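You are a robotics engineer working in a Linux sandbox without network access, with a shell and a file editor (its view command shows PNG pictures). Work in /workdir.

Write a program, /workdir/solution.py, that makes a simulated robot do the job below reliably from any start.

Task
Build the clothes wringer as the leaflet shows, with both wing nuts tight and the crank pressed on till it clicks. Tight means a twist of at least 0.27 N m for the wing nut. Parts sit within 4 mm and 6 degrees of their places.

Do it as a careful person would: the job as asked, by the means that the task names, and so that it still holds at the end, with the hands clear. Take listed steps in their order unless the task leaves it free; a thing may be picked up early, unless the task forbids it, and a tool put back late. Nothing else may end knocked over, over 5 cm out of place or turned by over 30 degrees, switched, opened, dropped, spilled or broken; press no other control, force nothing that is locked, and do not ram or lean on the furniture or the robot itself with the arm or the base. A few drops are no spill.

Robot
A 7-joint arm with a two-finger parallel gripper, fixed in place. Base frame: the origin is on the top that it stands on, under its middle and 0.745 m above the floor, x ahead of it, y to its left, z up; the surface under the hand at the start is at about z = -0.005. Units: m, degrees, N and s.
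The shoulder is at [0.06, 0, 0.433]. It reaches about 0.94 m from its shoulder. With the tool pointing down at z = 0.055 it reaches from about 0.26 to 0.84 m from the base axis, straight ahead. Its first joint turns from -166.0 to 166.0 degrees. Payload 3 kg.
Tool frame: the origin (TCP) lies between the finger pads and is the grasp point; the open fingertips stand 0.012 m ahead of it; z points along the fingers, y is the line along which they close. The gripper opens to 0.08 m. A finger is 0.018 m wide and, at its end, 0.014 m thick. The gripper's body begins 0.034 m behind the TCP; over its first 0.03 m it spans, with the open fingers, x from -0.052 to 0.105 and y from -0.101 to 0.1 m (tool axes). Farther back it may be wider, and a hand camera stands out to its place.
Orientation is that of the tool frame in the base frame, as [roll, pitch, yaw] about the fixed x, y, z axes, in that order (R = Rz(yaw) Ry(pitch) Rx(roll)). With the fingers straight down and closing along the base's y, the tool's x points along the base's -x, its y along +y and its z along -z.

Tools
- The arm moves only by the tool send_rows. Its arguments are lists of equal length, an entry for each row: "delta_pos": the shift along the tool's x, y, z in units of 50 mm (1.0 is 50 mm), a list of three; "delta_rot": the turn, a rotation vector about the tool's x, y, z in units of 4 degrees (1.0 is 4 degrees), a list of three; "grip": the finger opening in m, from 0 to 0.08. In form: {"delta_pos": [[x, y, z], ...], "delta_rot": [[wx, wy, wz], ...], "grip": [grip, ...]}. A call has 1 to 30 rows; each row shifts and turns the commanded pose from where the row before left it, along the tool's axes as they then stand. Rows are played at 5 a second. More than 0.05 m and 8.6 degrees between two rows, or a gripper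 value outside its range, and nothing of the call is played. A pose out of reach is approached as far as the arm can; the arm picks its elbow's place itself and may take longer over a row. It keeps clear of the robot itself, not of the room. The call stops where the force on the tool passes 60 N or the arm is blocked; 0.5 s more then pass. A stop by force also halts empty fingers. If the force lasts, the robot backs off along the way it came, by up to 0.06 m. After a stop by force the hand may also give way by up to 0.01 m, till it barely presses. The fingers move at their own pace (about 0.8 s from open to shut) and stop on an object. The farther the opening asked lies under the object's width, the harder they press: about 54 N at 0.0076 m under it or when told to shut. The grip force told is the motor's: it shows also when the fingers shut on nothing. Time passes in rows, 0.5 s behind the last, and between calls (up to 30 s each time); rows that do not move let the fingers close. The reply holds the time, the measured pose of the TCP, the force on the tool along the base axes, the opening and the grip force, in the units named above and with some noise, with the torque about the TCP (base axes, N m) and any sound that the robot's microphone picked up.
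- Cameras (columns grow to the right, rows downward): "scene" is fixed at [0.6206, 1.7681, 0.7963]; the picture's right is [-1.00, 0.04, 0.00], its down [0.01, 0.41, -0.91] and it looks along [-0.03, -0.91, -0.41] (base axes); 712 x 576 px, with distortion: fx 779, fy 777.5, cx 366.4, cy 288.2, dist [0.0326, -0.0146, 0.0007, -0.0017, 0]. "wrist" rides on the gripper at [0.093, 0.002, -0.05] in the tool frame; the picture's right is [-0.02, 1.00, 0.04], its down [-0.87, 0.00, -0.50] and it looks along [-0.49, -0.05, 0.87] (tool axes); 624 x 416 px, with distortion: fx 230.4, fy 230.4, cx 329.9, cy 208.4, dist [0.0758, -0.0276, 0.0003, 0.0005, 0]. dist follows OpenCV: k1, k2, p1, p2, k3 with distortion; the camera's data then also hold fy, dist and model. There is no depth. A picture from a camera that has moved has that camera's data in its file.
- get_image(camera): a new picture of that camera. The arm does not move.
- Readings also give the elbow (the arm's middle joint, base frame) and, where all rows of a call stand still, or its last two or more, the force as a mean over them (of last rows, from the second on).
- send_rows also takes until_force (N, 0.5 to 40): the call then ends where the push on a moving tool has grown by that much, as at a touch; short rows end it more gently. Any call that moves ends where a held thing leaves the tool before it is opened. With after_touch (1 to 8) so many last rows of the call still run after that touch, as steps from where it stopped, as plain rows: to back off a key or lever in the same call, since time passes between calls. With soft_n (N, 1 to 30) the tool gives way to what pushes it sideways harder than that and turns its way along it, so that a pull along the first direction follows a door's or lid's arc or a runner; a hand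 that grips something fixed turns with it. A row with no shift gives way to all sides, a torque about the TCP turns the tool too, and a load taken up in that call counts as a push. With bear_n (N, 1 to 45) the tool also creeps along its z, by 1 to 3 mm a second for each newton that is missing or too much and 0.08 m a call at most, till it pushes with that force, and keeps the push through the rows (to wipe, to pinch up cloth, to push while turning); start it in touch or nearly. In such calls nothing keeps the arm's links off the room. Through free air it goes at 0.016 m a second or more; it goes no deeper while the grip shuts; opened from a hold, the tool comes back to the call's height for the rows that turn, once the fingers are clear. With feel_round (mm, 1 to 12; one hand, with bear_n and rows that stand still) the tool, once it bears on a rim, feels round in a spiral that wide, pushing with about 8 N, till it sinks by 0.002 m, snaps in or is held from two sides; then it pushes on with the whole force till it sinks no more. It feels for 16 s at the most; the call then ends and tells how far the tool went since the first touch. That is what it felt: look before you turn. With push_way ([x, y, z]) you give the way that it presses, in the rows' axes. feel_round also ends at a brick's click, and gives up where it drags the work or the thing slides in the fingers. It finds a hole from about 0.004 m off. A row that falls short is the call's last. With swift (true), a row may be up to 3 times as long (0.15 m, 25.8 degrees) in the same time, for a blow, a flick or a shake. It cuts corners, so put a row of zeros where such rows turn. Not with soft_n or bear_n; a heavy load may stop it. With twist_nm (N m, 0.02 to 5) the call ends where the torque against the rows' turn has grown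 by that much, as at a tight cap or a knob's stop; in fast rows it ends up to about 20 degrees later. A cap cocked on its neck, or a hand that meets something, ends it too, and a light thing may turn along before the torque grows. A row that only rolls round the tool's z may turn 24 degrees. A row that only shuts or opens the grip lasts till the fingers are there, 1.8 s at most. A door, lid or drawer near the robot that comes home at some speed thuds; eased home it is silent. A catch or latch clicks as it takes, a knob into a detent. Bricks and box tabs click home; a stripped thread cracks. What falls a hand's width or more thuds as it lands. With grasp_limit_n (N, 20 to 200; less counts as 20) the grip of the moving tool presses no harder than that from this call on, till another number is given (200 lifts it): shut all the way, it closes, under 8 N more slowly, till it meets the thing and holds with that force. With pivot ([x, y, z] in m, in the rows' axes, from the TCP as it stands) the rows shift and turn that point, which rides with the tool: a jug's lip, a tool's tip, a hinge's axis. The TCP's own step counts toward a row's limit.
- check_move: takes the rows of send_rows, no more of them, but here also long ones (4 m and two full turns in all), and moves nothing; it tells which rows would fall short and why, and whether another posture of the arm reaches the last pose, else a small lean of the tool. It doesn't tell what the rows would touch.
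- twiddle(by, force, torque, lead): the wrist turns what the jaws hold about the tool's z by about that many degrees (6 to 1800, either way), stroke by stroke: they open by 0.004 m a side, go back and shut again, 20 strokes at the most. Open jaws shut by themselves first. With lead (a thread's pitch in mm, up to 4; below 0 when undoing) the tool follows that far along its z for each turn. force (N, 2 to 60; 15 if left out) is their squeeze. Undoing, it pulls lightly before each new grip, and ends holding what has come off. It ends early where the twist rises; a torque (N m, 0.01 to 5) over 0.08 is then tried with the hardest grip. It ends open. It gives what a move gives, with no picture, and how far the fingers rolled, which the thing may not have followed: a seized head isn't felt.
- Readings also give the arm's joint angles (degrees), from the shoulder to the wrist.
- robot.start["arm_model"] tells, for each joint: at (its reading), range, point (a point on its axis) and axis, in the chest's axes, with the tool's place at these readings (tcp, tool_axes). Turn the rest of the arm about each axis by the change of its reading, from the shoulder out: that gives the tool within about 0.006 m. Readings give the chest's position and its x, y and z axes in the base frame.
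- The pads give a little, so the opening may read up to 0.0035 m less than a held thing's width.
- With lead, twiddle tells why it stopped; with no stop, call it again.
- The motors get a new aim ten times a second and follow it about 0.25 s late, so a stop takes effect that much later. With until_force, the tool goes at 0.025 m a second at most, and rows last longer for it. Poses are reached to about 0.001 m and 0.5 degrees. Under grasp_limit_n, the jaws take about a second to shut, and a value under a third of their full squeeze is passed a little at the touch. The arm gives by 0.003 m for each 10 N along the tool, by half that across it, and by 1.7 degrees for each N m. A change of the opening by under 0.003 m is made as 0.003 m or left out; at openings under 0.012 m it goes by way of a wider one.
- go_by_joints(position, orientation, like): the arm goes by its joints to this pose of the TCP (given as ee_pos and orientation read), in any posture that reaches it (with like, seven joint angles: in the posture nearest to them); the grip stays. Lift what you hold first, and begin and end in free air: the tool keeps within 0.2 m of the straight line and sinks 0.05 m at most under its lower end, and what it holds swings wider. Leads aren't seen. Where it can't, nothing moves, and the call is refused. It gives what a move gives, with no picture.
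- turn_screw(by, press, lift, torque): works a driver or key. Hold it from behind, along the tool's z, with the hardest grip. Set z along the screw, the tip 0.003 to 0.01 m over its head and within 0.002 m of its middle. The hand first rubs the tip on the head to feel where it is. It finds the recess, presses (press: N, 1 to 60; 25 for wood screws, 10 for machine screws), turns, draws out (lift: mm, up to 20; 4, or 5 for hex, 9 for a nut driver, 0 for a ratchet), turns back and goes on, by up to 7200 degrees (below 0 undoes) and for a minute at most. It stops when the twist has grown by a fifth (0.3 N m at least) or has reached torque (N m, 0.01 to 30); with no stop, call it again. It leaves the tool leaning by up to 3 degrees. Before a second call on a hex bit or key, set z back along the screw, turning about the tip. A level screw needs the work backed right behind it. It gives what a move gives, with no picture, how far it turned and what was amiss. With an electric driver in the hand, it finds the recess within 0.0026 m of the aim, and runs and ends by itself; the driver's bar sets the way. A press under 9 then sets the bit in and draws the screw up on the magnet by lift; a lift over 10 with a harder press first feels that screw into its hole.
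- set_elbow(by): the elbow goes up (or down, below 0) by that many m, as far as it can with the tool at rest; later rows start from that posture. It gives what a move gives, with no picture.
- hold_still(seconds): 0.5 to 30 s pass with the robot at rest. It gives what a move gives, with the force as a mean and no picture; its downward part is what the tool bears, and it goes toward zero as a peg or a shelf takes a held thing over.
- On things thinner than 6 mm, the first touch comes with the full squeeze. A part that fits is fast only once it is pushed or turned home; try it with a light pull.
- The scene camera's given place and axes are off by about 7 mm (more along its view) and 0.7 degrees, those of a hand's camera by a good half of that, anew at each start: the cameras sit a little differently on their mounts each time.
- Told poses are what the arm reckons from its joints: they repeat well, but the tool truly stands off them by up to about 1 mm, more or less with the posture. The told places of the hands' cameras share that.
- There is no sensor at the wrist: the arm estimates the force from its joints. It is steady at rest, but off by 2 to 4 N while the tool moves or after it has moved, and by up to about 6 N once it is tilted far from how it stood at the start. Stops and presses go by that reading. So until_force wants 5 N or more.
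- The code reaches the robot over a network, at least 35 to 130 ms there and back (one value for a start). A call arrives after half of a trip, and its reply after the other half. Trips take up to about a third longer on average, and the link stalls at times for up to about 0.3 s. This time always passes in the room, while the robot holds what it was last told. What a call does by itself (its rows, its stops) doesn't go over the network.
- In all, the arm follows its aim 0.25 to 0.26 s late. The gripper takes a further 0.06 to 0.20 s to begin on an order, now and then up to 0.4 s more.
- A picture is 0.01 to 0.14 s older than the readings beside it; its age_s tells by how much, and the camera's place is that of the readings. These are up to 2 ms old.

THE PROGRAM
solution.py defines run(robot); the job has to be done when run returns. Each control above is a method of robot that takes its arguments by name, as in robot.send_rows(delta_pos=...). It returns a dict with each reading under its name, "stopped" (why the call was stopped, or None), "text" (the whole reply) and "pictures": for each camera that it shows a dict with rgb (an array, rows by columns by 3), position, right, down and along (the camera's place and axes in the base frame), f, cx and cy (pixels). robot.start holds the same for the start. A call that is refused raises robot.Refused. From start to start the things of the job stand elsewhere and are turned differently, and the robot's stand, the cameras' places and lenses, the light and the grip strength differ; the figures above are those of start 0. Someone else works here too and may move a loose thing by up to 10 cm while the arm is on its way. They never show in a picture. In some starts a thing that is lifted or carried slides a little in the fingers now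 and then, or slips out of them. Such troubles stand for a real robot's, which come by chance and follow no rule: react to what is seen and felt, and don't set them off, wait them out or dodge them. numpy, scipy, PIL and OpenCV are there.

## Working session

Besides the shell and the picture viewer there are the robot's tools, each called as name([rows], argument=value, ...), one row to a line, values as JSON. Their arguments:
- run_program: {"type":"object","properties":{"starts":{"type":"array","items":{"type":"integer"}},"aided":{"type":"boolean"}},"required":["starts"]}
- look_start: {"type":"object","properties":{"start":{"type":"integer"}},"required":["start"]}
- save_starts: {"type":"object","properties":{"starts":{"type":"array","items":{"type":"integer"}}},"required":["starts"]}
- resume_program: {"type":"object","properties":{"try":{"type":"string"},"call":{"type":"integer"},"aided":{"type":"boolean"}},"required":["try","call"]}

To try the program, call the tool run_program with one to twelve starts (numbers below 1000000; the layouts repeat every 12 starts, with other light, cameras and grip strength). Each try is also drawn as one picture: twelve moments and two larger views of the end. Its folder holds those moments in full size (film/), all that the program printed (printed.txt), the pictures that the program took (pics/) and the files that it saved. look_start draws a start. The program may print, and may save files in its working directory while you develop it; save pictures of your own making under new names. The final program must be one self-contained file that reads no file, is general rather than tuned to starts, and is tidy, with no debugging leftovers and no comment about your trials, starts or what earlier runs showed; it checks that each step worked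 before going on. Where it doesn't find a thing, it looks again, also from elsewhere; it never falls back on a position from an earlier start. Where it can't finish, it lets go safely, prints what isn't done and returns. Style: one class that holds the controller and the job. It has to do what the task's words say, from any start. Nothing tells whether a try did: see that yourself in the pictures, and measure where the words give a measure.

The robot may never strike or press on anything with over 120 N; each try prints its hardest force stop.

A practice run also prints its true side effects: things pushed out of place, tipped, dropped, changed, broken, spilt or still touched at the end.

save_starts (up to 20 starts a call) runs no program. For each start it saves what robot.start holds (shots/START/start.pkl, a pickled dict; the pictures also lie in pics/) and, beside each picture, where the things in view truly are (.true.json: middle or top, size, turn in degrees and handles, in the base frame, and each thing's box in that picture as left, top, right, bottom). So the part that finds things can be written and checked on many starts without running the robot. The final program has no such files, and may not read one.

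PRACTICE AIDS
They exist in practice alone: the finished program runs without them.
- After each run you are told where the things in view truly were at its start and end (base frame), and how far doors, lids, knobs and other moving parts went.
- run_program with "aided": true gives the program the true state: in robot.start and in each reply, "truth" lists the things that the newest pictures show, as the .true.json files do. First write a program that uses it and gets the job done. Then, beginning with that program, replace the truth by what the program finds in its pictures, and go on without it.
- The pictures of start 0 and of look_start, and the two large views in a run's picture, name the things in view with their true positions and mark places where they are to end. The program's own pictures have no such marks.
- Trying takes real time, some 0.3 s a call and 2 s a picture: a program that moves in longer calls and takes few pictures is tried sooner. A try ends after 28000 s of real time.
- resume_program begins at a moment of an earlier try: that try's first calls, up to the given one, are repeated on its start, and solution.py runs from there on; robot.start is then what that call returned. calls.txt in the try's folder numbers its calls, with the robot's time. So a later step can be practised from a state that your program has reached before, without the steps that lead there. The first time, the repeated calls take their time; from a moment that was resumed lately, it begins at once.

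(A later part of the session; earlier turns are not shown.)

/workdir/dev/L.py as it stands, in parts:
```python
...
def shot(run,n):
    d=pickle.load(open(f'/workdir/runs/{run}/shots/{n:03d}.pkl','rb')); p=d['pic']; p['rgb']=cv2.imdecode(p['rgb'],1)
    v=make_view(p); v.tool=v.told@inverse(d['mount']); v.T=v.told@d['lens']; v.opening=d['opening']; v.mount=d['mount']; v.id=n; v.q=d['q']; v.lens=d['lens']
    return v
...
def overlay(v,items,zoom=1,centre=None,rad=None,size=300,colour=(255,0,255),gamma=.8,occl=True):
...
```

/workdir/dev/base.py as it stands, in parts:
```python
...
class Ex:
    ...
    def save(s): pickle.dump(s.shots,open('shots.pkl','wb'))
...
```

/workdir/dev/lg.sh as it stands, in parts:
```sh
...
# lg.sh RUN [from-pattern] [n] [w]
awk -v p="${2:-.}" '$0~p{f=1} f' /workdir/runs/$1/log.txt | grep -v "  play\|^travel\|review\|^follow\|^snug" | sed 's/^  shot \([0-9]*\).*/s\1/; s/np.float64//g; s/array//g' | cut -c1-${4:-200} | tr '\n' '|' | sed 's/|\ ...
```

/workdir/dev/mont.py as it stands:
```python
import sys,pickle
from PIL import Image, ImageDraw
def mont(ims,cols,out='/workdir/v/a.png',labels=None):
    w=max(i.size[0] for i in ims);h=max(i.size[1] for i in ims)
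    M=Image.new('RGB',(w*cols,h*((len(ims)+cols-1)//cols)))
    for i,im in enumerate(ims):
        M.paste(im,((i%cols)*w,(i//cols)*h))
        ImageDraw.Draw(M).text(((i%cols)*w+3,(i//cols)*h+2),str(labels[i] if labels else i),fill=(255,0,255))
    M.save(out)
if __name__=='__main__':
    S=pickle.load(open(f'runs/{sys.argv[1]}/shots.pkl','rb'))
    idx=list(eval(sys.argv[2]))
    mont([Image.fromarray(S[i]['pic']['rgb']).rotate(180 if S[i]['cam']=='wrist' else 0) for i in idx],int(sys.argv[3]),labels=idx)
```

```bash
cd /workdir && grep -n -B6 "TAKE FAILED" runs/051_start307/log.txt | grep -E "play|TAKE" | sed 's/np.float64//g; s/array//g; s/the force on the tool changed by as much as was asked.*/FORCE/' | cut -c1-230
```

```text
675-  play 6  at [ 294.7 -175.    29.3] err [ 0.   0.  -0.4] 0.24 [0.2, 0.3, 0.8] open 0.0364 q [-27.0, 45.0, 12.0, 121.0, -51.0, 24.0, -43.0] 
676-  play 6 {'until_force': 9} at [ 293.7 -175.2   23.9] err [ 0.7 -0.4  4. ] 0.25 [0.7, -0.1, 4.7] open 0.0364 q [-26.0, 46.0, 11.0, 121.0, -52.0, 23.0, -42.0] stopped in row 6: FORCE
677-  play 3 {'until_force': 9} at [ 293.6 -175.1   23.8] err [ 0.6 -0.5  4.3] 0.5 [0.4, -0.6, 4.3] open 0.0364 q [-26.0, 46.0, 11.0, 120.0, -52.0, 23.0, -42.0] stopped in row 3: FORCE
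678-  play 3 {'until_force': 9} at [ 293.7 -175.5   23.7] err [ 1.  -0.5  7.2] 0.42 [1.3, -0.5, 3.6] open 0.0364 q [-26.0, 46.0, 11.0, 120.0, -52.0, 23.0, -42.0] stopped in row 3: FORCE
679-  play 3 {'until_force': 9} at [ 293.5 -175.7   23.7] err [ 1.1 -0.7  7.2] 0.42 [1.5, 0.3, 4.3] open 0.0364 q [-26.0, 46.0, 11.0, 120.0, -52.0, 23.0, -42.0] stopped in row 3: FORCE
680:TAKE FAILED
742-  play 2  at [ 283.9 -106.7   33.6] err [-0.1  0.1 -0.2] 0.26 [2.0, 0.5, 1.5] open 0.0479 q [-62.0, 51.0, 36.0, 129.0, -35.0, 30.0, -110.0] 
743-  play 7 {'until_force': 9} at [ 283.9 -106.2   19.5] err [-0.2  0.   0.8] 0.27 [2.9, -0.3, 3.0] open 0.0479 q [-60.0, 52.0, 34.0, 128.0, -36.0, 28.0, -109.0] 
744-  play 3 {'until_force': 9} at [ 283.6 -106.5   19.2] err [-0.1 -0.5  4.5] 0.6 [2.2, -0.5, 3.2] open 0.0479 q [-61.0, 53.0, 34.0, 128.0, -36.0, 28.0, -109.0] stopped in row 3: FORCE
745-  play 2 {'until_force': 9} at [ 283.3 -106.8   19.3] err [ 0.4 -0.8  3.8] 0.51 [2.4, 0.2, 4.7] open 0.0479 q [-61.0, 53.0, 34.0, 128.0, -36.0, 28.0, -110.0] stopped in row 2: FORCE
746:TAKE FAILED
767-  play 2  at [ 284.  -106.9   33.5] err [-0.3 -0.2 -0.3] 0.16 [0.4, -0.3, 1.4] open 0.0479 q [-61.0, 50.0, 35.0, 129.0, -34.0, 30.0, -111.0] 
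768-  play 7 {'until_force': 9} at [ 284.3 -106.6   19.1] err [-0.1  0.1  0.3] 0.14 [0.1, 0.7, 3.0] open 0.0479 q [-60.0, 52.0, 33.0, 128.0, -34.0, 28.0, -111.0] 
769-  play 2 {'until_force': 9} at [ 283.8 -106.9   18.8] err [ 0.3 -0.1  3.6] 0.6 [-0.3, 1.0, 4.3] open 0.0479 q [-60.0, 52.0, 33.0, 128.0, -34.0, 28.0, -111.0] stopped in row 2: FORCE
770-  play 2 {'until_force': 9} at [ 283.7 -107.2   18.1] err [ 0.6 -0.4  2.6] 0.56 [-1.5, 1.0, 10.6] open 0.0476 q [-59.0, 52.0, 33.0, 128.0, -35.0, 27.0, -111.0] 
771:TAKE FAILED
793-  play 2  at [ 284.3 -106.8   33.7] err [-0.1  0.2 -0.1] 0.2 [0.2, 1.0, 0.3] open 0.0483 q [-24.0, 40.0, 7.0, 130.0, 24.0, 27.0, 30.0] 
794-  play 7 {'until_force': 9} at [ 284.1 -106.5   19.1] err [0.1 0.6 0.4] 0.2 [0.0, 1.8, 4.1] open 0.0479 q [-24.0, 42.0, 7.0, 129.0, 24.0, 25.0, 29.0] 
795-  play 2 {'until_force': 9} at [ 283.6 -106.6   18.1] err [0.3 0.5 2.9] 0.31 [0.6, 3.1, 9.9] open 0.0479 q [-24.0, 42.0, 8.0, 129.0, 24.0, 25.0, 29.0] 
796:TAKE FAILED
819-  play 2  at [ 281.8 -107.8   34.2] err [-0.3  0.3  0.4] 0.1 [0.5, 1.2, 2.0] open 0.0493 q [-6.0, 39.0, -4.0, 138.0, 19.0, 5.0, 42.0] 
820-  play 8 {'until_force': 9} at [ 281.8 -108.6   23.4] err [0.5 0.3 7.5] 0.22 [0.4, 1.2, 4.8] open 0.0493 q [-6.0, 41.0, -4.0, 136.0, 19.0, 5.0, 42.0] stopped in row 7: FORCE
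821-  play 3 {'until_force': 9} at [ 281.3 -108.7   23.3] err [ 0.8 -0.5  7. ] 0.61 [2.3, 0.3, 5.7] open 0.049 q [-6.0, 41.0, -3.0, 137.0, 19.0, 4.0, 42.0] stopped in row 3: FORCE
822-  play 6 {'until_force': 9} at [ 281.9 -107.1   18.3] err [-0.5  0.5  5. ] 0.13 [1.0, 1.7, 6.3] open 0.0493 q [-6.0, 41.0, -3.0, 136.0, 19.0, 4.0, 42.0] stopped in row 4: FORCE
823-  play 3 {'until_force': 9} at [ 281.7 -107.4   17.9] err [-0.3  0.2  4.6] 0.45 [-0.7, 2.2, 6.0] open 0.049 q [-7.0, 42.0, -3.0, 136.0, 19.0, 3.0, 41.0] stopped in row 3: FORCE
824:TAKE FAILED
846-  play 2  at [ 282.5 -107.3   33.7] err [ 0.   0.4 -0.1] 0.24 [1.7, 1.3, 3.3] open 0.0473 q [-33.0, 40.0, 11.0, 134.0, -50.0, 10.0, -87.0] 
847-  play 8 {'until_force': 9} at [ 281.4 -107.2   17.8] err [-0.5  0.2  1.3] 0.37 [0.8, 2.1, 7.0] open 0.0473 q [-31.0, 43.0, 9.0, 133.0, -51.0, 9.0, -85.0] 
848-  play 3 {'until_force': 9} at [ 281.1 -107.4   17.3] err [-0.9 -0.4  5.2] 0.82 [-0.3, 0.9, 5.7] open 0.0473 q [-31.0, 43.0, 8.0, 133.0, -52.0, 8.0, -85.0] stopped in row 3: FORCE
849-  play 2 {'until_force': 9} at [ 281.  -107.8   17.5] err [ 0.  -0.7  4.1] 0.58 [0.5, 0.8, 4.2] open 0.0473 q [-31.0, 43.0, 9.0, 133.0, -51.0, 8.0, -85.0] stopped in row 2: FORCE
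850:TAKE FAILED
908-  play 2  at [ 295.2 -177.4   29.7] err [ 0.1  0.  -0.3] 0.34 [1.7, 0.2, 0.9] open 0.043 q [-33.0, 46.0, 17.0, 121.0, -46.0, 22.0, -97.0] 
909-  play 6 {'until_force': 9} at [ 295.  -176.9   23.4] err [0.8 0.4 3.8] 0.21 [1.6, 1.9, 3.3] open 0.043 q [-33.0, 47.0, 16.0, 121.0, -47.0, 22.0, -96.0] stopped in row 6: FORCE
910-  play 3 {'until_force': 9} at [ 294.6 -177.2   23.4] err [0.9 0.  4.1] 0.08 [0.4, 2.0, 2.7] open 0.043 q [-33.0, 47.0, 16.0, 121.0, -47.0, 22.0, -96.0] stopped in row 3: FORCE
911-  play 3 {'until_force': 9} at [ 294.4 -177.8   23. ] err [ 1.7 -0.1  6.7] 0.08 [1.6, 0.9, 1.9] open 0.043 q [-33.0, 47.0, 16.0, 120.0, -47.0, 22.0, -97.0] stopped in row 3: FORCE
912-  play 3 {'until_force': 9} at [ 294.6 -177.9   23. ] err [1.8 0.  6.7] 0.17 [1.9, 1.3, 2.7] open 0.043 q [-33.0, 47.0, 16.0, 120.0, -47.0, 22.0, -97.0] stopped in row 3: FORCE
913:TAKE FAILED
```

```bash
cd /workdir && cat src/e_arm.py
```

```text
# Stances for looking over the table: x, y, z (mm, frame axes), the camera's heading and its added dip (degrees).
SURVEY = [(-110, -10, 220, 200, 25), (-290, -60, 200, 200, 0), (-320, -70, 220, 270, 5), (-20, -40, 220, 270, 10),
          (-70, -20, 220, 360, -10), (180, -130, 215, 380, 25), (360, -150, 140, 360, 15), (360, 30, 140, 360, 15),
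          (400, -60, 140, 270, 15), (240, 20, 150, 270, 15), (250, -170, 140, 270, 15), (370, -130, 140, 200, 15),
          (300, 20, 150, 190, 15)]
LOOKOUT = 0.28  # the height from which the frame is looked for
SLIGHT_TURN = 25  # degrees: a turn of the hand that is always made the short way round
HEIGHTS = (0.05, 0.08, 0.11, 0.15, 0.19, 0.22, 0.25, 0.28, 0.32)  # at which the tool may cross the table


class WringerBuilder:
    """The arm's controller and the job."""

    def __init__(self, robot):
        self.robot = robot
        self.reply = self.tool = self.joints = self.opening = None
        self.parts, self.steps, self.shunned, self.mirages, self.doubted = [], [], [], [], []
        self.held = self.hold = self.width = self.frame = self.site = None
        self.heard, self.askew = "", False
        self.note(robot.start)
        self.aim, self.grip = self.tool, min(self.opening, 0.08)
        model = robot.start["arm_model"]
        joints = np.array(model["point"]) + robot.start["chest position"]
        self.shoulder = joints[1]
        self.upper_arm, self.forearm = norm(joints[3] - joints[1]), norm(joints[4] - joints[3])
        wrist = np.array(model["tool_axes"]) @ (np.array(model["point"][4]) - model["tcp"])
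        self.wrist_aside, self.wrist_back = norm(wrist[:2]), -wrist[2]
        self.forearm_bend = np.radians(angle(joints[4] - joints[3], model["axis"][4]))
        self.roll_middle = np.mean(model["range"][6])
        self.mount = inverse(self.tool) @ make_view(robot.start["pictures"]["wrist"]).told
        self.lens = np.eye(4)
        self.grey = np.log(np.full(3, 128, np.float32))
        self.finger, self.palm = solid(*finger_shape(), step=3), solid(*palm_shape(self.mount[:3, 3]), step=12)
        self.wrist, self.body = solid(*wrist_shape(), step=20), solid([self.palm.pieces[0] / MM], step=50)
        self.scale = 1.0

    # ------------------------------------------------------------ the arm

    def note(self, reply):
        self.reply = reply
        self.tool = pose(Rotation.from_euler("xyz", reply["orientation"], degrees=True).as_matrix(), reply["ee_pos"])
        self.joints, self.opening = np.array(reply["joint angles"]), reply["opening"]
        self.heard += "".join(line for line in reply["text"].splitlines() if line.startswith("heard"))

    def grip_holds(self):
        """Tells whether the fingers hold their part as they did; if not, notes whether it has fallen or only turned."""
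        gone = "left the tool" in (self.reply["stopped"] or "")
        if not gone and abs(self.opening - self.width) < min(4 * MM, self.width / 2):
            return True
        self.note(self.robot.hold_still(seconds=1.0))
        log("DROPPED" if self.opening < 0.7 * MM else "ASKEW", self.held.kind.name, self.opening, self.width)  # DEV
        self.width, self.askew = self.opening, True
        if self.opening < 0.7 * MM:
            self.lose_fallen(self.held)
            self.held = None
        return False

    def posture(self, T):
        """The arm with its elbow up and the tool at T, for one pose or an array of them."""
        x, z = T[..., :3, 0], T[..., :3, 2]
        knuckle = T[..., :3, 3] - z * self.wrist_back - self.shoulder
        inward = unit(z * dot(knuckle, z)[..., None] - knuckle)
        span = knuckle + inward * self.wrist_aside
        length, out = np.sqrt(dot(span, span)), unit(span * [1, 1, 0])
        cosine = (length ** 2 + self.forearm ** 2 - self.upper_arm ** 2) / (2 * length * self.forearm)
        dip = (np.arccos(np.clip(cosine, -1, 1)) - np.arcsin(span[..., 2] / length) + self.forearm_bend)[..., None]
        axis, level = out * np.cos(dip) - EZ * np.sin(dip), np.cross(EZ, out)
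        roll = np.degrees(np.arctan2(dot(np.cross(inward, x), z), dot(inward, x))) - self.roll_middle
        return Record(wrist=span + self.shoulder, axis=axis, roll=wrapped(roll),
                      bend=np.degrees(np.arcsin(dot(np.cross(axis, z), level))), aside=dot(z, level),
                      spare=self.upper_arm + self.forearm - length)

    def lean_and_heading(self, T):
        """A tool pose as a lean from straight down and a heading, counted the way that the last joint can turn."""
        lean = swing(-EZ, T[:3, 2])
        x = lean[:3, :3].T @ T[:3, 0]
        heading = np.degrees(np.arctan2(-x[1], -x[0]))
        out = T[:3, 3] - T[:3, 2] * self.wrist_back - self.shoulder
        roll = self.posture(T).roll + self.roll_middle
        if turn_between(T, self.tool) < SLIGHT_TURN:
            roll = wrapped(roll, self.joints[6] + self.joints[4] * np.cos(np.radians(self.joints[5])))
        return rotvec(lean), wrapped(heading, np.degrees(np.arctan2(out[1], out[0])) - roll)

    def between(self, A, B, step, swivel):
        """Tool poses from A to B, at most step metres and swivel degrees apart, easing in and out."""
        (lean_a, heading_a), (lean_b, heading_b) = self.lean_and_heading(A), self.lean_and_heading(B)
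        if turn_between(A, B) < SLIGHT_TURN:
            heading_b = wrapped(heading_b, heading_a)
        sweep = abs(heading_b - heading_a) + np.degrees(norm(lean_b - lean_a))
        count = max(1, int(np.ceil(max(norm(B[:3, 3] - A[:3, 3]) / step, sweep / swivel))))
        pace = np.ones(count) if count < 3 else np.r_[0.4, np.ones(count), 0.4]
        return [pose(rotation(lean_a + (lean_b - lean_a) * u), A[:3, 3] + (B[:3, 3] - A[:3, 3]) * u)
                @ turn(EZ, heading_a + (heading_b - heading_a) * u) @ turn(EY, 180)
                for u in np.cumsum(pace) / pace.sum()]

    def play(self, poses, **options):
        """Sends the tool through the poses, one row each; tells whether all of them were played without mishap."""
        for first in range(0, len(poses), 30):
            batch = [rounded(T) for T in poses[first:first + 30]]
            rows = [inverse(a) @ b for a, b in zip([rounded(self.aim)] + batch, batch)]
            shifts = [(row[:3, 3] / 0.05).round(7).tolist() for row in rows]
            turns = [(np.degrees(rotvec(row)) / 4).round(7).tolist() for row in rows]
            grips = [float(self.grip)] * len(rows)
            try:
                self.note(self.robot.send_rows(delta_pos=shifts, delta_rot=turns, grip=grips, **options))
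            except self.robot.Refused:
                log("Refused", traceback.format_exc()[-300:])  # DEV
                return False
            self.aim = batch[-1]
            log("  play", len(rows), options or "", "at", self.where(), "err", (self.tool[:3, 3] - self.aim[:3, 3]) / MM, round(turn_between(self.tool, self.aim), 2), self.reply["ft_force"], "open", self.opening, "q", self.joints.round().tolist(), self.reply["stopped"] or "")  # DEV
            short = (self.reply["stopped"] or "out of reach" in self.reply["text"]
                     or norm((self.tool - self.aim)[:3, 3]) > 0.03 or turn_between(self.tool, self.aim) > 12)
            log("SHORT", [l for l in self.reply["text"].splitlines() if "reach" in l]) if short and not self.reply["stopped"] else 0  # DEV
            if self.held and not self.grip_holds() or short:
                self.aim = self.tool
                return False
        return True

    def move(self, *goals, step=0.04, swivel=8.0, rest=0):
        """Moves through free air by way of the given poses; tells whether the tool arrived."""
        poses = []
        for a, b in zip((self.aim,) + goals, goals):
            poses += self.between(a, b, step, swivel)
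        self.play(poses + poses[-1:] * rest)
        miss = inverse(self.aim) @ self.tool
        share = 1.0 if norm(miss[:3, 3]) > 2 * MM or turn_between(miss, np.eye(4)) > 1 else 0.2 * (len(poses) > 3)
        self.aim = self.aim @ pose(rotation(rotvec(miss) * share), miss[:3, 3] * share)
        return norm(self.tool[:3, 3] - goals[-1][:3, 3]) < 6 * MM and turn_between(self.tool, goals[-1]) < 3

    def steer(self, goal, step=0.004, rest=1, **options):
        """A short move that also makes up for what the tool now stands off its aim."""
        return self.play((poses := self.between(self.aim, goal @ inverse(self.tool) @ self.aim, step, 3.0))
                         + poses[-1:] * rest, **options)

    def feel(self, goal, force, step=0.004):
        """Steers to a pose until something stands in the way; gives the distance that is left."""
        left, held = np.inf, self.held
        while not self.steer(goal, step, until_force=force) and self.held is held:
            before, left = left, norm((self.tool - goal)[:3, 3])
            if left < 1.5 * MM or left > before - MM:
                break
        return norm((self.tool - goal)[:3, 3])

    def set_grip(self, opening, **options):
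        self.grip = float(np.clip(opening, 0, 0.08))
        self.play([self.aim] * 2, **options)

    def picture(self):
        """A new view from the hand's camera, which also tells the tool's pose more finely than the readings."""
        picture = self.robot.get_image(camera="wrist")["pictures"]["wrist"]
        view = make_view(picture)
        view.T, view.tool, view.opening = view.told @ self.lens, view.told @ inverse(self.mount), self.opening
        self.balance(view)
        view.id = keep_shot(picture, self)  # DEV
        return view

    def stance(self, x, y, z, heading, pitch=0.0):
        """A tool pose over the board's point (mm): the camera looks along heading, and further down by pitch."""
        return self.site @ at_mm(x, y, z) @ turn(EZ, heading) @ turn(EY, 180 + pitch)
```

```bash
cd /workdir && python - <<'E'
exec(open('dev/L.py').read())
ims=[]
for n in (91,92,93,94,104,105,107,115):
    v=shot('051_start307',n); im=overlay(v,[],zoom=2); ims.append(im.crop((300,60,900,560)).resize((480,400)))
W=Image.new('RGB',(480*4,800))
for i,im in enumerate(ims): W.paste(im,(480*(i%4),400*(i//4)))
W.save('v/a.png')
E
sed -n 80,140p dev/L.py
```

```text
            if g<least: r.append(f'{n}:{m}{g:.1f}')
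    return ','.join(r[:3]) or 'OK'
def whypick(b,p,most=10):
    R=[]
    for g in p.kind.grasps:
        for T in lookalikes(p.kind,p.T):
            H=T@g.G; l=angle(H[:3,2],-EZ)
            if l<60 and (abs(H[2,1])<.3 or p.kind.name in('bar','block','crank')): R.append(f'w{g.width/MM:.0f}l{l*np.sign(H[2,0]):.0f} '+why(b,H,g.width+.006,b.obstacles(p)))
    print(p.kind.name,apply(inverse(b.frame),p.T[:3,3])/MM,'down',-p.T[2,:3],' | '.join(sorted(R,key=len)[:most]))
def state(run,call=None):
    f=f'/workdir/runs/{run}/states/{call:04d}.pkl' if call else sorted(glob.glob(f'/workdir/runs/{run}/states/*.pkl'))[-1]
    b=WringerBuilder.__new__(WringerBuilder); b.__dict__.update(pickle.load(open(f,'rb'))[0]); F=b.frame; b.set_scene(b.site); b.frame=F;  b.fixed[2]=b.stand=(b.stand[0],F)
    for p in b.parts+b.steps: p.kind=b.kinds[p.kind.name]; p.felt=p.confirmed=False
    b.body=solid([b.palm.pieces[0]/MM],step=50); b.doubted=[]
    return b
def meta(run,n): return pickle.load(open(f'/workdir/runs/{run}/shots/{n:03d}.pkl','rb'))
def at_shot(run,n,b=None):
    b=b or state(run); d=meta(run,n); b.frame=d['frame']; b.fixed[2]=b.stand=(b.stand[0],b.frame); b.tool=b.aim=d['tool']; b.opening=b.grip=d['opening']; b.hold=d['hold']; b.held=None; b.mirages=[]; b.shunned=[]; b.doubted=[]; b.joints=d["q"]
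    for p,(nme,T,st) in zip(b.parts,d['parts']): p.T=T; p.seat=st or None; p.near=None
    if d['held']: b.held=b.parts[d['heldi']] if 'heldi' in d else [p for p in b.parts if p.kind.name==d['held'] and not p.seat][0]
    return b
def views(b,run,ids):
    V=[shot(run,i) for i in ids]
    for v in V: v.T=v.told@b.lens; b.balance(v)
    return V
def first(run): return state(run,int(sorted(os.listdir(f'/workdir/runs/{run}/states'))[0][:4]))
def nsurvey(run): return open(f'/workdir/runs/{run}/log.txt').read().split('== CHECK')[0].count('  shot')
exec('def describe'+open('/workdir/dev/devlib.py').read().split('def describe')[1].split('def show')[0])
def pics(run):
    """(call, time, picture) of a final-build run"""
    C=[l.split() for l in open(f'/workdir/runs/{run}/calls.txt') if 'get_image' in l]
    P=sorted(glob.glob(f'/workdir/runs/{run}/pics/*wrist.png'),key=lambda f:int(f.split('/')[-1].split('_')[0]))[1:]
    return [(int(c[0]),float(c[1]),p) for c,p in zip(C,P)]
def fview(b,p,opening=.08):
    v=make_view({**json.load(open(p[:-3]+'json')),'rgb':np.array(Image.open(p).convert('RGB'))}); v.T,v.tool,v.opening,v.id=v.told@b.lens,v.told@inverse(b.mount),opening,0; b.balance(v); return v
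def rebuild(run):
    b=WringerBuilder(Record(start=pickle.load(open(f'/workdir/shots/{run.split("start")[1]}/start.pkl','rb')))); P=pics(run)
    b.approach_frame=lambda a:fview(b,P[0][2]); b.look_from=lambda s:[fview(b,p[2]) for p in P[1:14]]
    V=b.find_frame(0); b.steps=b.seats(); b.parts=[Record(kind=k,T=None,seat=None,near=None,felt=False,confirmed=False) for k in b.kinds.values() for _ in range(k.count)]
    return b,V,P
def true_error(*a): return ''
def show(*a): pass
```

```bash
cd /workdir && cat src/f_see.py
```

```text
    # ------------------------------------------------------------ finding things

    def spot(self, x, y, z):
        """A pose in the axes that the frame had at first, from mm at the kit's nominal size."""
        return self.site @ shift(np.array([x, y, z]) * self.scale * MM)

    def set_scene(self, frame):
        """Builds the solids of the kit and of all that stands round the frame."""
        self.frame = self.site = frame
        self.kinds = kit(self.scale, self.hand)
        self.stand = (solid(*frame_shape(), step=4, scale=self.scale), frame)
        self.rests = (solid(*rests_shape(), step=4, scale=self.scale), frame)
        self.board = (solid([box(*BOARD_X, *BOARD_Y, -40, BOARD_TOP)], step=50, scale=self.scale), frame)
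        self.table = (solid([box(-900, 900, -900, 900, -90, TABLE_TOP)], step=900, scale=self.scale), frame)
        self.fixed = [self.table, self.board, self.stand, self.rests, (solid(*robot_shape(0), step=15), np.eye(4)),
                      (solid(*backdrop_shape(), step=15), frame)]
        self.ground = [self.board, self.rests]
        self.keep_out = (solid(*robot_shape(18), step=15), np.eye(4))
        self.floors = frame[2, 3] + np.array([TABLE_TOP, BOARD_TOP, BATTEN_TOP]) * self.scale * MM

    def approach_frame(self, attempt):
        """Goes over the frame, as the scene camera or, failing that, a look round shows it; gives a view from there."""
        def over(place):
            heading = np.degrees(np.arctan2(place[1], place[0])) - 90
            self.move(raised(self.aim, LOOKOUT - self.aim[2, 3]),
                      shift(np.r_[place[:2], LOOKOUT]) @ turn(EZ, heading) @ at_mm(-70, 0, 0) @ turn(EY, 170), rest=1)
            return self.picture()

        if attempt:
            view = over(0.55 * turn(EZ, 120 - 40 * attempt)[:3, 0])
        else:
            view = make_view(self.robot.start["pictures"]["scene"])
        frame = sight_frame(view)
        return None if frame is None else over(frame[:3, 3])

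    def find_frame(self, attempt):
        """Finds the frame, and with it the kit's size and the true seat of the hand's camera; gives the views taken."""
        views = [self.approach_frame(attempt)]
        rough = views[0] and sight_frame(views[0])
        if rough is None:
            return None
        self.scale = 1.0
        self.set_scene(raised(rough, 5 * MM - rough[2, 3]))
        views += self.look_from(SURVEY)
        frame, self.scale, self.lens = calibrate(views[:7], rough, 1.0, np.eye(4), (12, 9, 7, 5, 4, 3, 2, 1.5))
        frame, self.scale, self.lens = calibrate(views, frame, self.scale, self.lens, (1.5, 1, 0.7, 0.6, 0.6))
        self.set_scene(frame)
        for view in views:
            self.balance(view)
        log("frame", self.frame[:3, 3] / MM, self.scale, self.lens[:3, 3] / MM, support(*self.stand, views[:7]))  # DEV
        return views if support(*self.stand, views[:7]) > 0.25 else None

    def pushed_frame(self, views, reach=0.012, turns=(0,)):
        """The frame's new pose if the pictures show that it has been pushed, else None."""
        s, others = self.stand[0], self.scenery()[1:]
        rough = max((best_shift(s, self.frame @ turn(EZ, a), views, grid(reach, 0.003), 2, others, 120) for a in turns),
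                    key=lambda f: f[0])[1]
        fits = [refine(s, T, views, (4, 3, 2, 1.3, 0.9, 0.6), others, LEVEL) for T in (self.frame, rough)]
        score, T = max(((support(s, T, views, others), T) for T in fits), key=lambda f: f[0])
        moved = np.linalg.norm(apply(T, s.corners) - apply(self.frame, s.corners), axis=1).max()
        log("follow", len(views), round(support(*self.stand, views, others), 2), round(score, 2), (T - self.frame)[:3, 3] @ self.frame[:3, :3] / MM, round(turn_between(T, self.frame), 2))  # DEV
        return T if moved > MM and score > max(0.3, 1.15 * support(*self.stand, views, others)) else None

    def follow_frame(self):
        """Looks where the frame now stands; all that is fitted to it has gone along."""
        self.grip = 0.08
        views = self.look_round(self.frame[:3, 3], 240, 3)
        T = self.pushed_frame(views, 0.11, range(-24, 25, 3)) if len(views) > 1 else None
        if T is not None:
            log("FRAME MOVED")  # DEV
            for thing in self.steps + [part for part in self.parts if part.seat]:
                thing.T = T @ inverse(self.frame) @ thing.T
            self.frame = T
            self.fixed[2] = self.stand = (self.stand[0], T)

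    def look_from(self, stances):
        """Pictures from those of the stances that the arm can take."""
        return [self.picture() for stance in stances if self.travel(self.stance(*stance))]

    def balance(self, view):
        """Notes where the view shows the hand and the board, and the board's colour in it."""
        view.blind = blind_spot(view, self.body, view.tool)
        view.free = ~(view.blind | covered(view, self.hand(view.tool, view.opening)[1:]))
        if self.site is None:
            return
        x, y = np.meshgrid(np.linspace(*BOARD_X, 80), np.linspace(*BOARD_Y, 30))
        pixels = project(view, apply(self.site, np.stack([x, y, 0 * x], -1) * self.scale * MM))
        rim = np.vstack([pixels[0], pixels[:, -1], pixels[-1, ::-1], pixels[::-1, 0]])
        view.board = cv2.fillPoly(np.zeros(view.free.shape, np.uint8), [np.clip(rim, -1e6, 1e6).astype(np.int32)], 1)
        shown = pixels[in_sight(view, pixels)]
        if len(shown) > 60:
            self.grey = np.log(np.median(sample(view.rgb, shown), axis=0) + 8).astype(np.float32)
        view.grey = self.grey

    def scenery(self, but=None):
        """All that can hide something: (solid, pose) pairs."""
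        return [self.stand] + [(p.kind.solid, self.tool @ self.hold if p is self.held else p.T)
                               for p in self.parts if p is not but and p.T is not None]

    def explained(self, kind, view, others):
        """The pixels whose colour is owed to other things; the shelf's are left out if the part can lie on it."""
        return covered(view, [thing for thing in others if kind.large or thing[0] is not self.kinds["shelf"].solid])

    def likely_places(self, kind, views, others, count):
        """The places where the pictures agree most on something of the kind's colour that isn't known yet.

        Far from the board the table may end and the floor show, so places there count less.
        """
        x, y = np.meshgrid(np.arange(-600, 620, 4.0), np.arange(-258, 260, 4.0))
        best = np.zeros(x.shape)
        for z in (8, 24) if kind.large else (0, 9, 17):
            points = apply(self.site, np.stack([x, y, 0 * x + z], -1) * MM)
            votes, weights = np.zeros(x.shape), np.full(x.shape, 0.15)
            for view in views:
                pixels = project(view, points)
                nearness = np.minimum(0.22 / np.linalg.norm(points - view.T[:3, 3], axis=2), 1)
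                weight = in_sight(view, pixels) * nearness ** 3
                unknown = 1 - sample(self.explained(kind, view, others).astype(np.uint8), pixels)
                votes += weight * unknown * sample(colour_map(view, kind.colour.split()[0]), pixels) / 255
                weights += weight * (0.3 + 0.7 * unknown)
            open_table = ((y < 112) | (x > 170)) & (np.linalg.norm(points[..., :2], axis=2) > 0.21)
            near, wide = (ndimage.gaussian_filter((votes / weights) ** 2 * open_table, kind.solid.radius / MM / k,
                                                  mode="constant") for k in (12, 5))
            best = np.maximum(best, (near - 0.8 * wide) * (1 - 0.6 * ramp(x, 520, 580)))
        peaks = np.argwhere((best == ndimage.maximum_filter(best, 5)) & (best > max(0.01, 0.15 * best.max())))
        return [points[i, j] for i, j in sorted(peaks, key=lambda p: -best[p[0], p[1]])[:count]]

    def merit(self, kind, T, views, others):
        """How well the edges and the colour in the pictures bear out a part of this kind at pose T.

        A washer that is seen edge on looks like any line, so such pictures don't count.
        """
        s, inside, around = kind.solid, [], []
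        views = [view for view in views if kind.name != "washer" or abs(unit((view.T - T)[:3, 3]) @ T[:3, 2]) > 0.25]
        if not views:
            self.terms = ()  # DEV
            return 0.0
        for view in views:
            colour = colour_map(view, kind.colour) * ~self.explained(kind, view, others)
            inside.append(colour[silhouette(view, s, T) & view.free])
            around.append(colour[silhouette(view, s, T, 7) & ~silhouette(view, s, T, 3) & view.free])
        fill, spill = (sum(c.sum(dtype=float) for c in cs) / 255 / (sum(map(len, cs)) + 1) for cs in (inside, around))
        self.terms = (round(support(s, T, views, others + self.ground), 2), round(float(fill), 2), round(float(spill), 2))  # DEV
        edges = support(s, T, views, others + self.ground)
        return edges * min(1, (0.7 if kind.large else 0.3) + 2.5 * fill) + 0.25 * (fill - spill)

    def settle(self, kind, T, views, others):
        """Lays a part that is seen nearly flat on the table, the board or a batten exactly so, if that fits as well."""
        s = kind.solid
        down = nearest_rest(kind, T)
        flat, best = about(apply(T, s.middle), swing(down, -EZ)) @ T, (support(s, T, views, others) - 0.05, T)
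        for floor, (under, _) in zip(self.floors, (self.table, self.board, self.rests)):
            laid = shift(EZ * (floor - apply(flat, s.corners)[:, 2].min())) @ flat
            if abs(laid[2, 3] - flat[2, 3]) < 7 * MM and angle(down, -EZ) < 25:
                laid = refine(s, laid, views, (2, 1.3, 0.9, 0.6), others, LEVEL)
                local = apply(inverse(self.site) @ laid, s.points)
                clear = min(distance(thing[0], local).min() for thing in (self.board, self.rests)) > -1.5 * MM
                if clear and distance(under, local).min() < 1.5 * MM:
                    best = max(best, (support(s, laid, views, others), laid), key=lambda found: found[0])
        return best[1]

    def plausible(self, kind, T, others):
        """Whether a loose part can be at pose T: on something, in nothing, and about as it would come to rest."""
        s, middle = kind.solid, apply(T, kind.solid.middle)
        inside = any(distance(other, apply(inverse(P), middle)[None])[0] < 0 for other, P in others + [self.rests])
        nearest = min(gap((s, T), thing, 0.01) for thing in self.fixed[:4] + others)
        afloat = abs(nearest) > (7 if kind.large else 4.5) * MM
        lean = 40 if not kind.large else 33 if len(kind.rests) == 1 else 55
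        return not inside and not afloat and angle(nearest_rest(kind, T), -EZ) < lean

    def fit_at(self, kind, place, views, others):
        """The merit and pose of the best fit of a loose part near a place."""
        def worth(T):
            """A large part's outline is much the same either way up, so what its top adds counts extra."""
            return support(s, T, views, hiding) * (1 + 0.08 * T[2, 2] * kind.large) + self.plausible(kind, T, others)

        s, views, hiding = kind.solid, views_of(place, kind.solid.radius, views), others + self.ground
        if len(views) < 2:
            return 0.0, None
        reach = max(0.009, s.radius * (0.8 if kind.name == "crank" else 0.45))
        floors = self.floors[0] + np.arange(7) * 4.7 * MM
        rough = [T for _, T in rough_poses(kind, place, views[:4], others, reach, floors)]
        fits = [polish(s, rough[:6], views, hiding, worth)]
        if not kind.large:
            fits = [self.settle(kind, T, views, hiding) for T in fits + rough[:3]]
        return max(((self.merit(kind, T, views, others), T) for T in fits if self.plausible(kind, T, others)),
                   key=lambda found: found[0], default=(0.0, None))

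    def enough(self, kind):
        """The merit from which on a part counts as found; it is less after each hunt for it over the whole table."""
        return (0.55 if kind.large else 0.43) - 0.07 * min(kind.hunts, 2)

    def search(self, kind, views):
        """Finds the missing parts of a kind anywhere on the table; places that have misled before count less."""
        def doubt(T):
            middle = apply(T, kind.solid.middle)
            return 0.15 * sum(other is kind and norm(middle - place) < 8 * MM for other, place in self.mirages)

        others = self.scenery()
        count = (3 if kind.large else 5 if kind.colour in ("red", "yellow") else 9) * (2 if kind.hunts else 1)
        found = [self.fit_at(kind, place, views, others) for place in self.likely_places(kind, views, others, count)]
        found = sorted(((merit - doubt(T), T) for merit, T in found if merit > 0.3), key=lambda f: -f[0])
        self.found = list(found)  # DEV
        for part in self.parts:
            if part.kind is kind and part.T is None and found and found[0][0] > self.enough(kind):
                part.T = found[0][1]
                middle = apply(part.T, kind.solid.middle)
                found = [f for f in found if norm(apply(f[1], kind.solid.middle) - middle) > 13 * MM]

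    def look_round(self, place, height, count=4):
        """Pictures of a place from several sides, from that height over it or from as near there as the arm can."""
        def lowest(heading):
            options = (self.stance(x, y - front, z + height + up, heading)
                       for up in range(0, 200, 25) for front in (0, 0.6 * up + 30))
            return next((T for T in options if self.strain(T) < 8 and self.room(T) >= FREE_AIR), None)

        over = np.r_[unit(place[:2]) * np.clip(norm(place[:2]), 0.42, 0.8), place[2]]
        x, y, z = apply(inverse(self.site), over) / MM
        stances = [T for T in map(lowest, (190, 270, 350, 90, 230, 310)) if T is not None][:count]
        now = self.lean_and_heading(self.aim)[1]
        stances.sort(key=lambda T: self.lean_and_heading(T)[1])
        if stances and now > np.mean([self.lean_and_heading(T)[1] for T in stances]):
            stances.reverse()
        return [self.picture() for T in stances if self.travel(T)]

    def lose(self, part, surely=True):
        """Notes that a part is not where it was thought to be."""
        log("LOST", part.kind.name)  # DEV
        part.near = apply(part.T, part.kind.solid.middle)
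        part.T, part.seat, part.felt, part.confirmed = None, None, False, False
        if surely:
            self.mirages.append((part.kind, part.near))
        else:
            self.doubted.append(part.near)

    def lose_fallen(self, part):
        """Notes that a part has left the hand anyhow and may lie on any of its sides."""
        part.kind.rests = part.kind.falls
        part.T, part.near, part.confirmed = None, self.tool[:3, 3], False

    def review(self, views, but=None):
        """Checks the loose parts that the pictures should show plainly, but for those once doubted in vain."""
        for part in self.parts:
            if part is not but and not part.seat and part.T is not None:
                s, others = part.kind.solid, self.scenery(part)
                middle = apply(part.T, s.middle)
                points = apply(part.T, s.points[::3])
                plain = [view for view in views_of(middle, s.radius, views, 3)
                         if norm(view.T[:3, 3] - middle) < 0.2 + 3 * s.radius
                         and np.mean(in_sight(view, project(view, points))
                                     & unblocked(view, points, others + self.ground)) > 0.7]
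                if plain:  # DEV
                    log("  review", part.kind.name, len(plain), round(self.merit(part.kind, part.T, plain, others), 2))  # DEV
                if (plain and all(norm(middle - place) > 3 * MM for place in self.doubted)
                        and self.merit(part.kind, part.T, plain, others) < SEEN
                        and self.refit(part, part.T, plain)[0] < SEEN):
                    self.lose(part, surely=False)

    def refit(self, part, T, views):
        """The merit and pose of a part that should lie within a few millimetres of T."""
        kind, others = part.kind, self.scenery(part)
        slack = (np.eye(3), (3, 3, 2, 4, 4, 6))
        freely = refine(kind.solid, T, views, (4, 3, 2, 1.3, 0.9, 0.6), others + self.ground, slack)
        fits = [unspun(kind, self.settle(kind, P, views, others + self.ground), T) for P in (freely, T)]
        return max(((self.merit(kind, P, views, others), P) for P in fits), key=lambda f: f[0])

    def confirm(self, part, T, views):
        """Notes how a part lies that should be at T, by close pictures of it; tells whether they show it."""
        kind, others = part.kind, self.scenery(part)
        score, found = self.refit(part, T, views)
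        log("inspect", kind.name, round(score, 2), self.terms, "moved", (found - T)[:3, 3] / MM, round(turn_between(T, found), 1), true_error(self, kind, found))  # DEV
        if score < 0.7:
            wider = self.fit_at(kind, apply(T, kind.solid.middle), views, others)
            if wider[0] > (0.85 * score if part.felt else score + 0.08):
                log("wider", round(wider[0], 2))  # DEV
                score, found = wider
        show(self, views, kind, found)  # DEV
        least = SEEN if part.felt or part.confirmed else self.enough(kind)
        if score < least or support(kind.solid, found, views[-1:], others + self.ground) < SEEN / 2:
            self.lose(part)
            return False
        part.T, part.confirmed = found, True
        return True

    def examine(self, part):
        """Makes sure how a loose part lies, by close looks from several sides."""
        self.grip, middle = 0.08, apply(part.T, part.kind.solid.middle)
        views = self.look_round(middle, 150 if part.kind.large else 80, 3)
        log("EXAMINE", part.kind.name, len(views))  # DEV
        if len(views) > 1:
            self.confirm(part, part.T, views)

    def hunt(self, kind=None):
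        """Looks for lost parts round where they last were; for one of the given kind, also all over the table."""
        def seek(views):
            self.review(views)
            for other in self.kinds.values():
                if any(p.kind is other and p.T is None for p in self.parts):
                    self.search(other, views)
                    log("SEEK", other.name, len(views), [(round(f[0], 2), apply(inverse(self.site), f[1][:3, 3]) / MM) for f in self.found[:3]])  # DEV

        for part in self.parts:
            if part.T is None and part.near is not None:
                self.grip = 0.08
                place, part.near = np.r_[part.near[:2], self.floors[1]], None
                seek(self.look_round(place, 200 if part.kind.large else 125))
        if kind and not self.loose(kind):
            self.grip, kind.hunts = 0.08, kind.hunts + 1
            aside = 35 * turn(EZ, 130 * kind.hunts)[:2, 0]
            seek(self.look_from([(x + aside[0], y + aside[1], *rest) for x, y, *rest in SURVEY]))

    def loose(self, kind):
        """The parts of a kind that have been seen and are not fitted yet."""
        return [part for part in self.parts if part.kind is kind and not part.seat and part.T is not None]
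```

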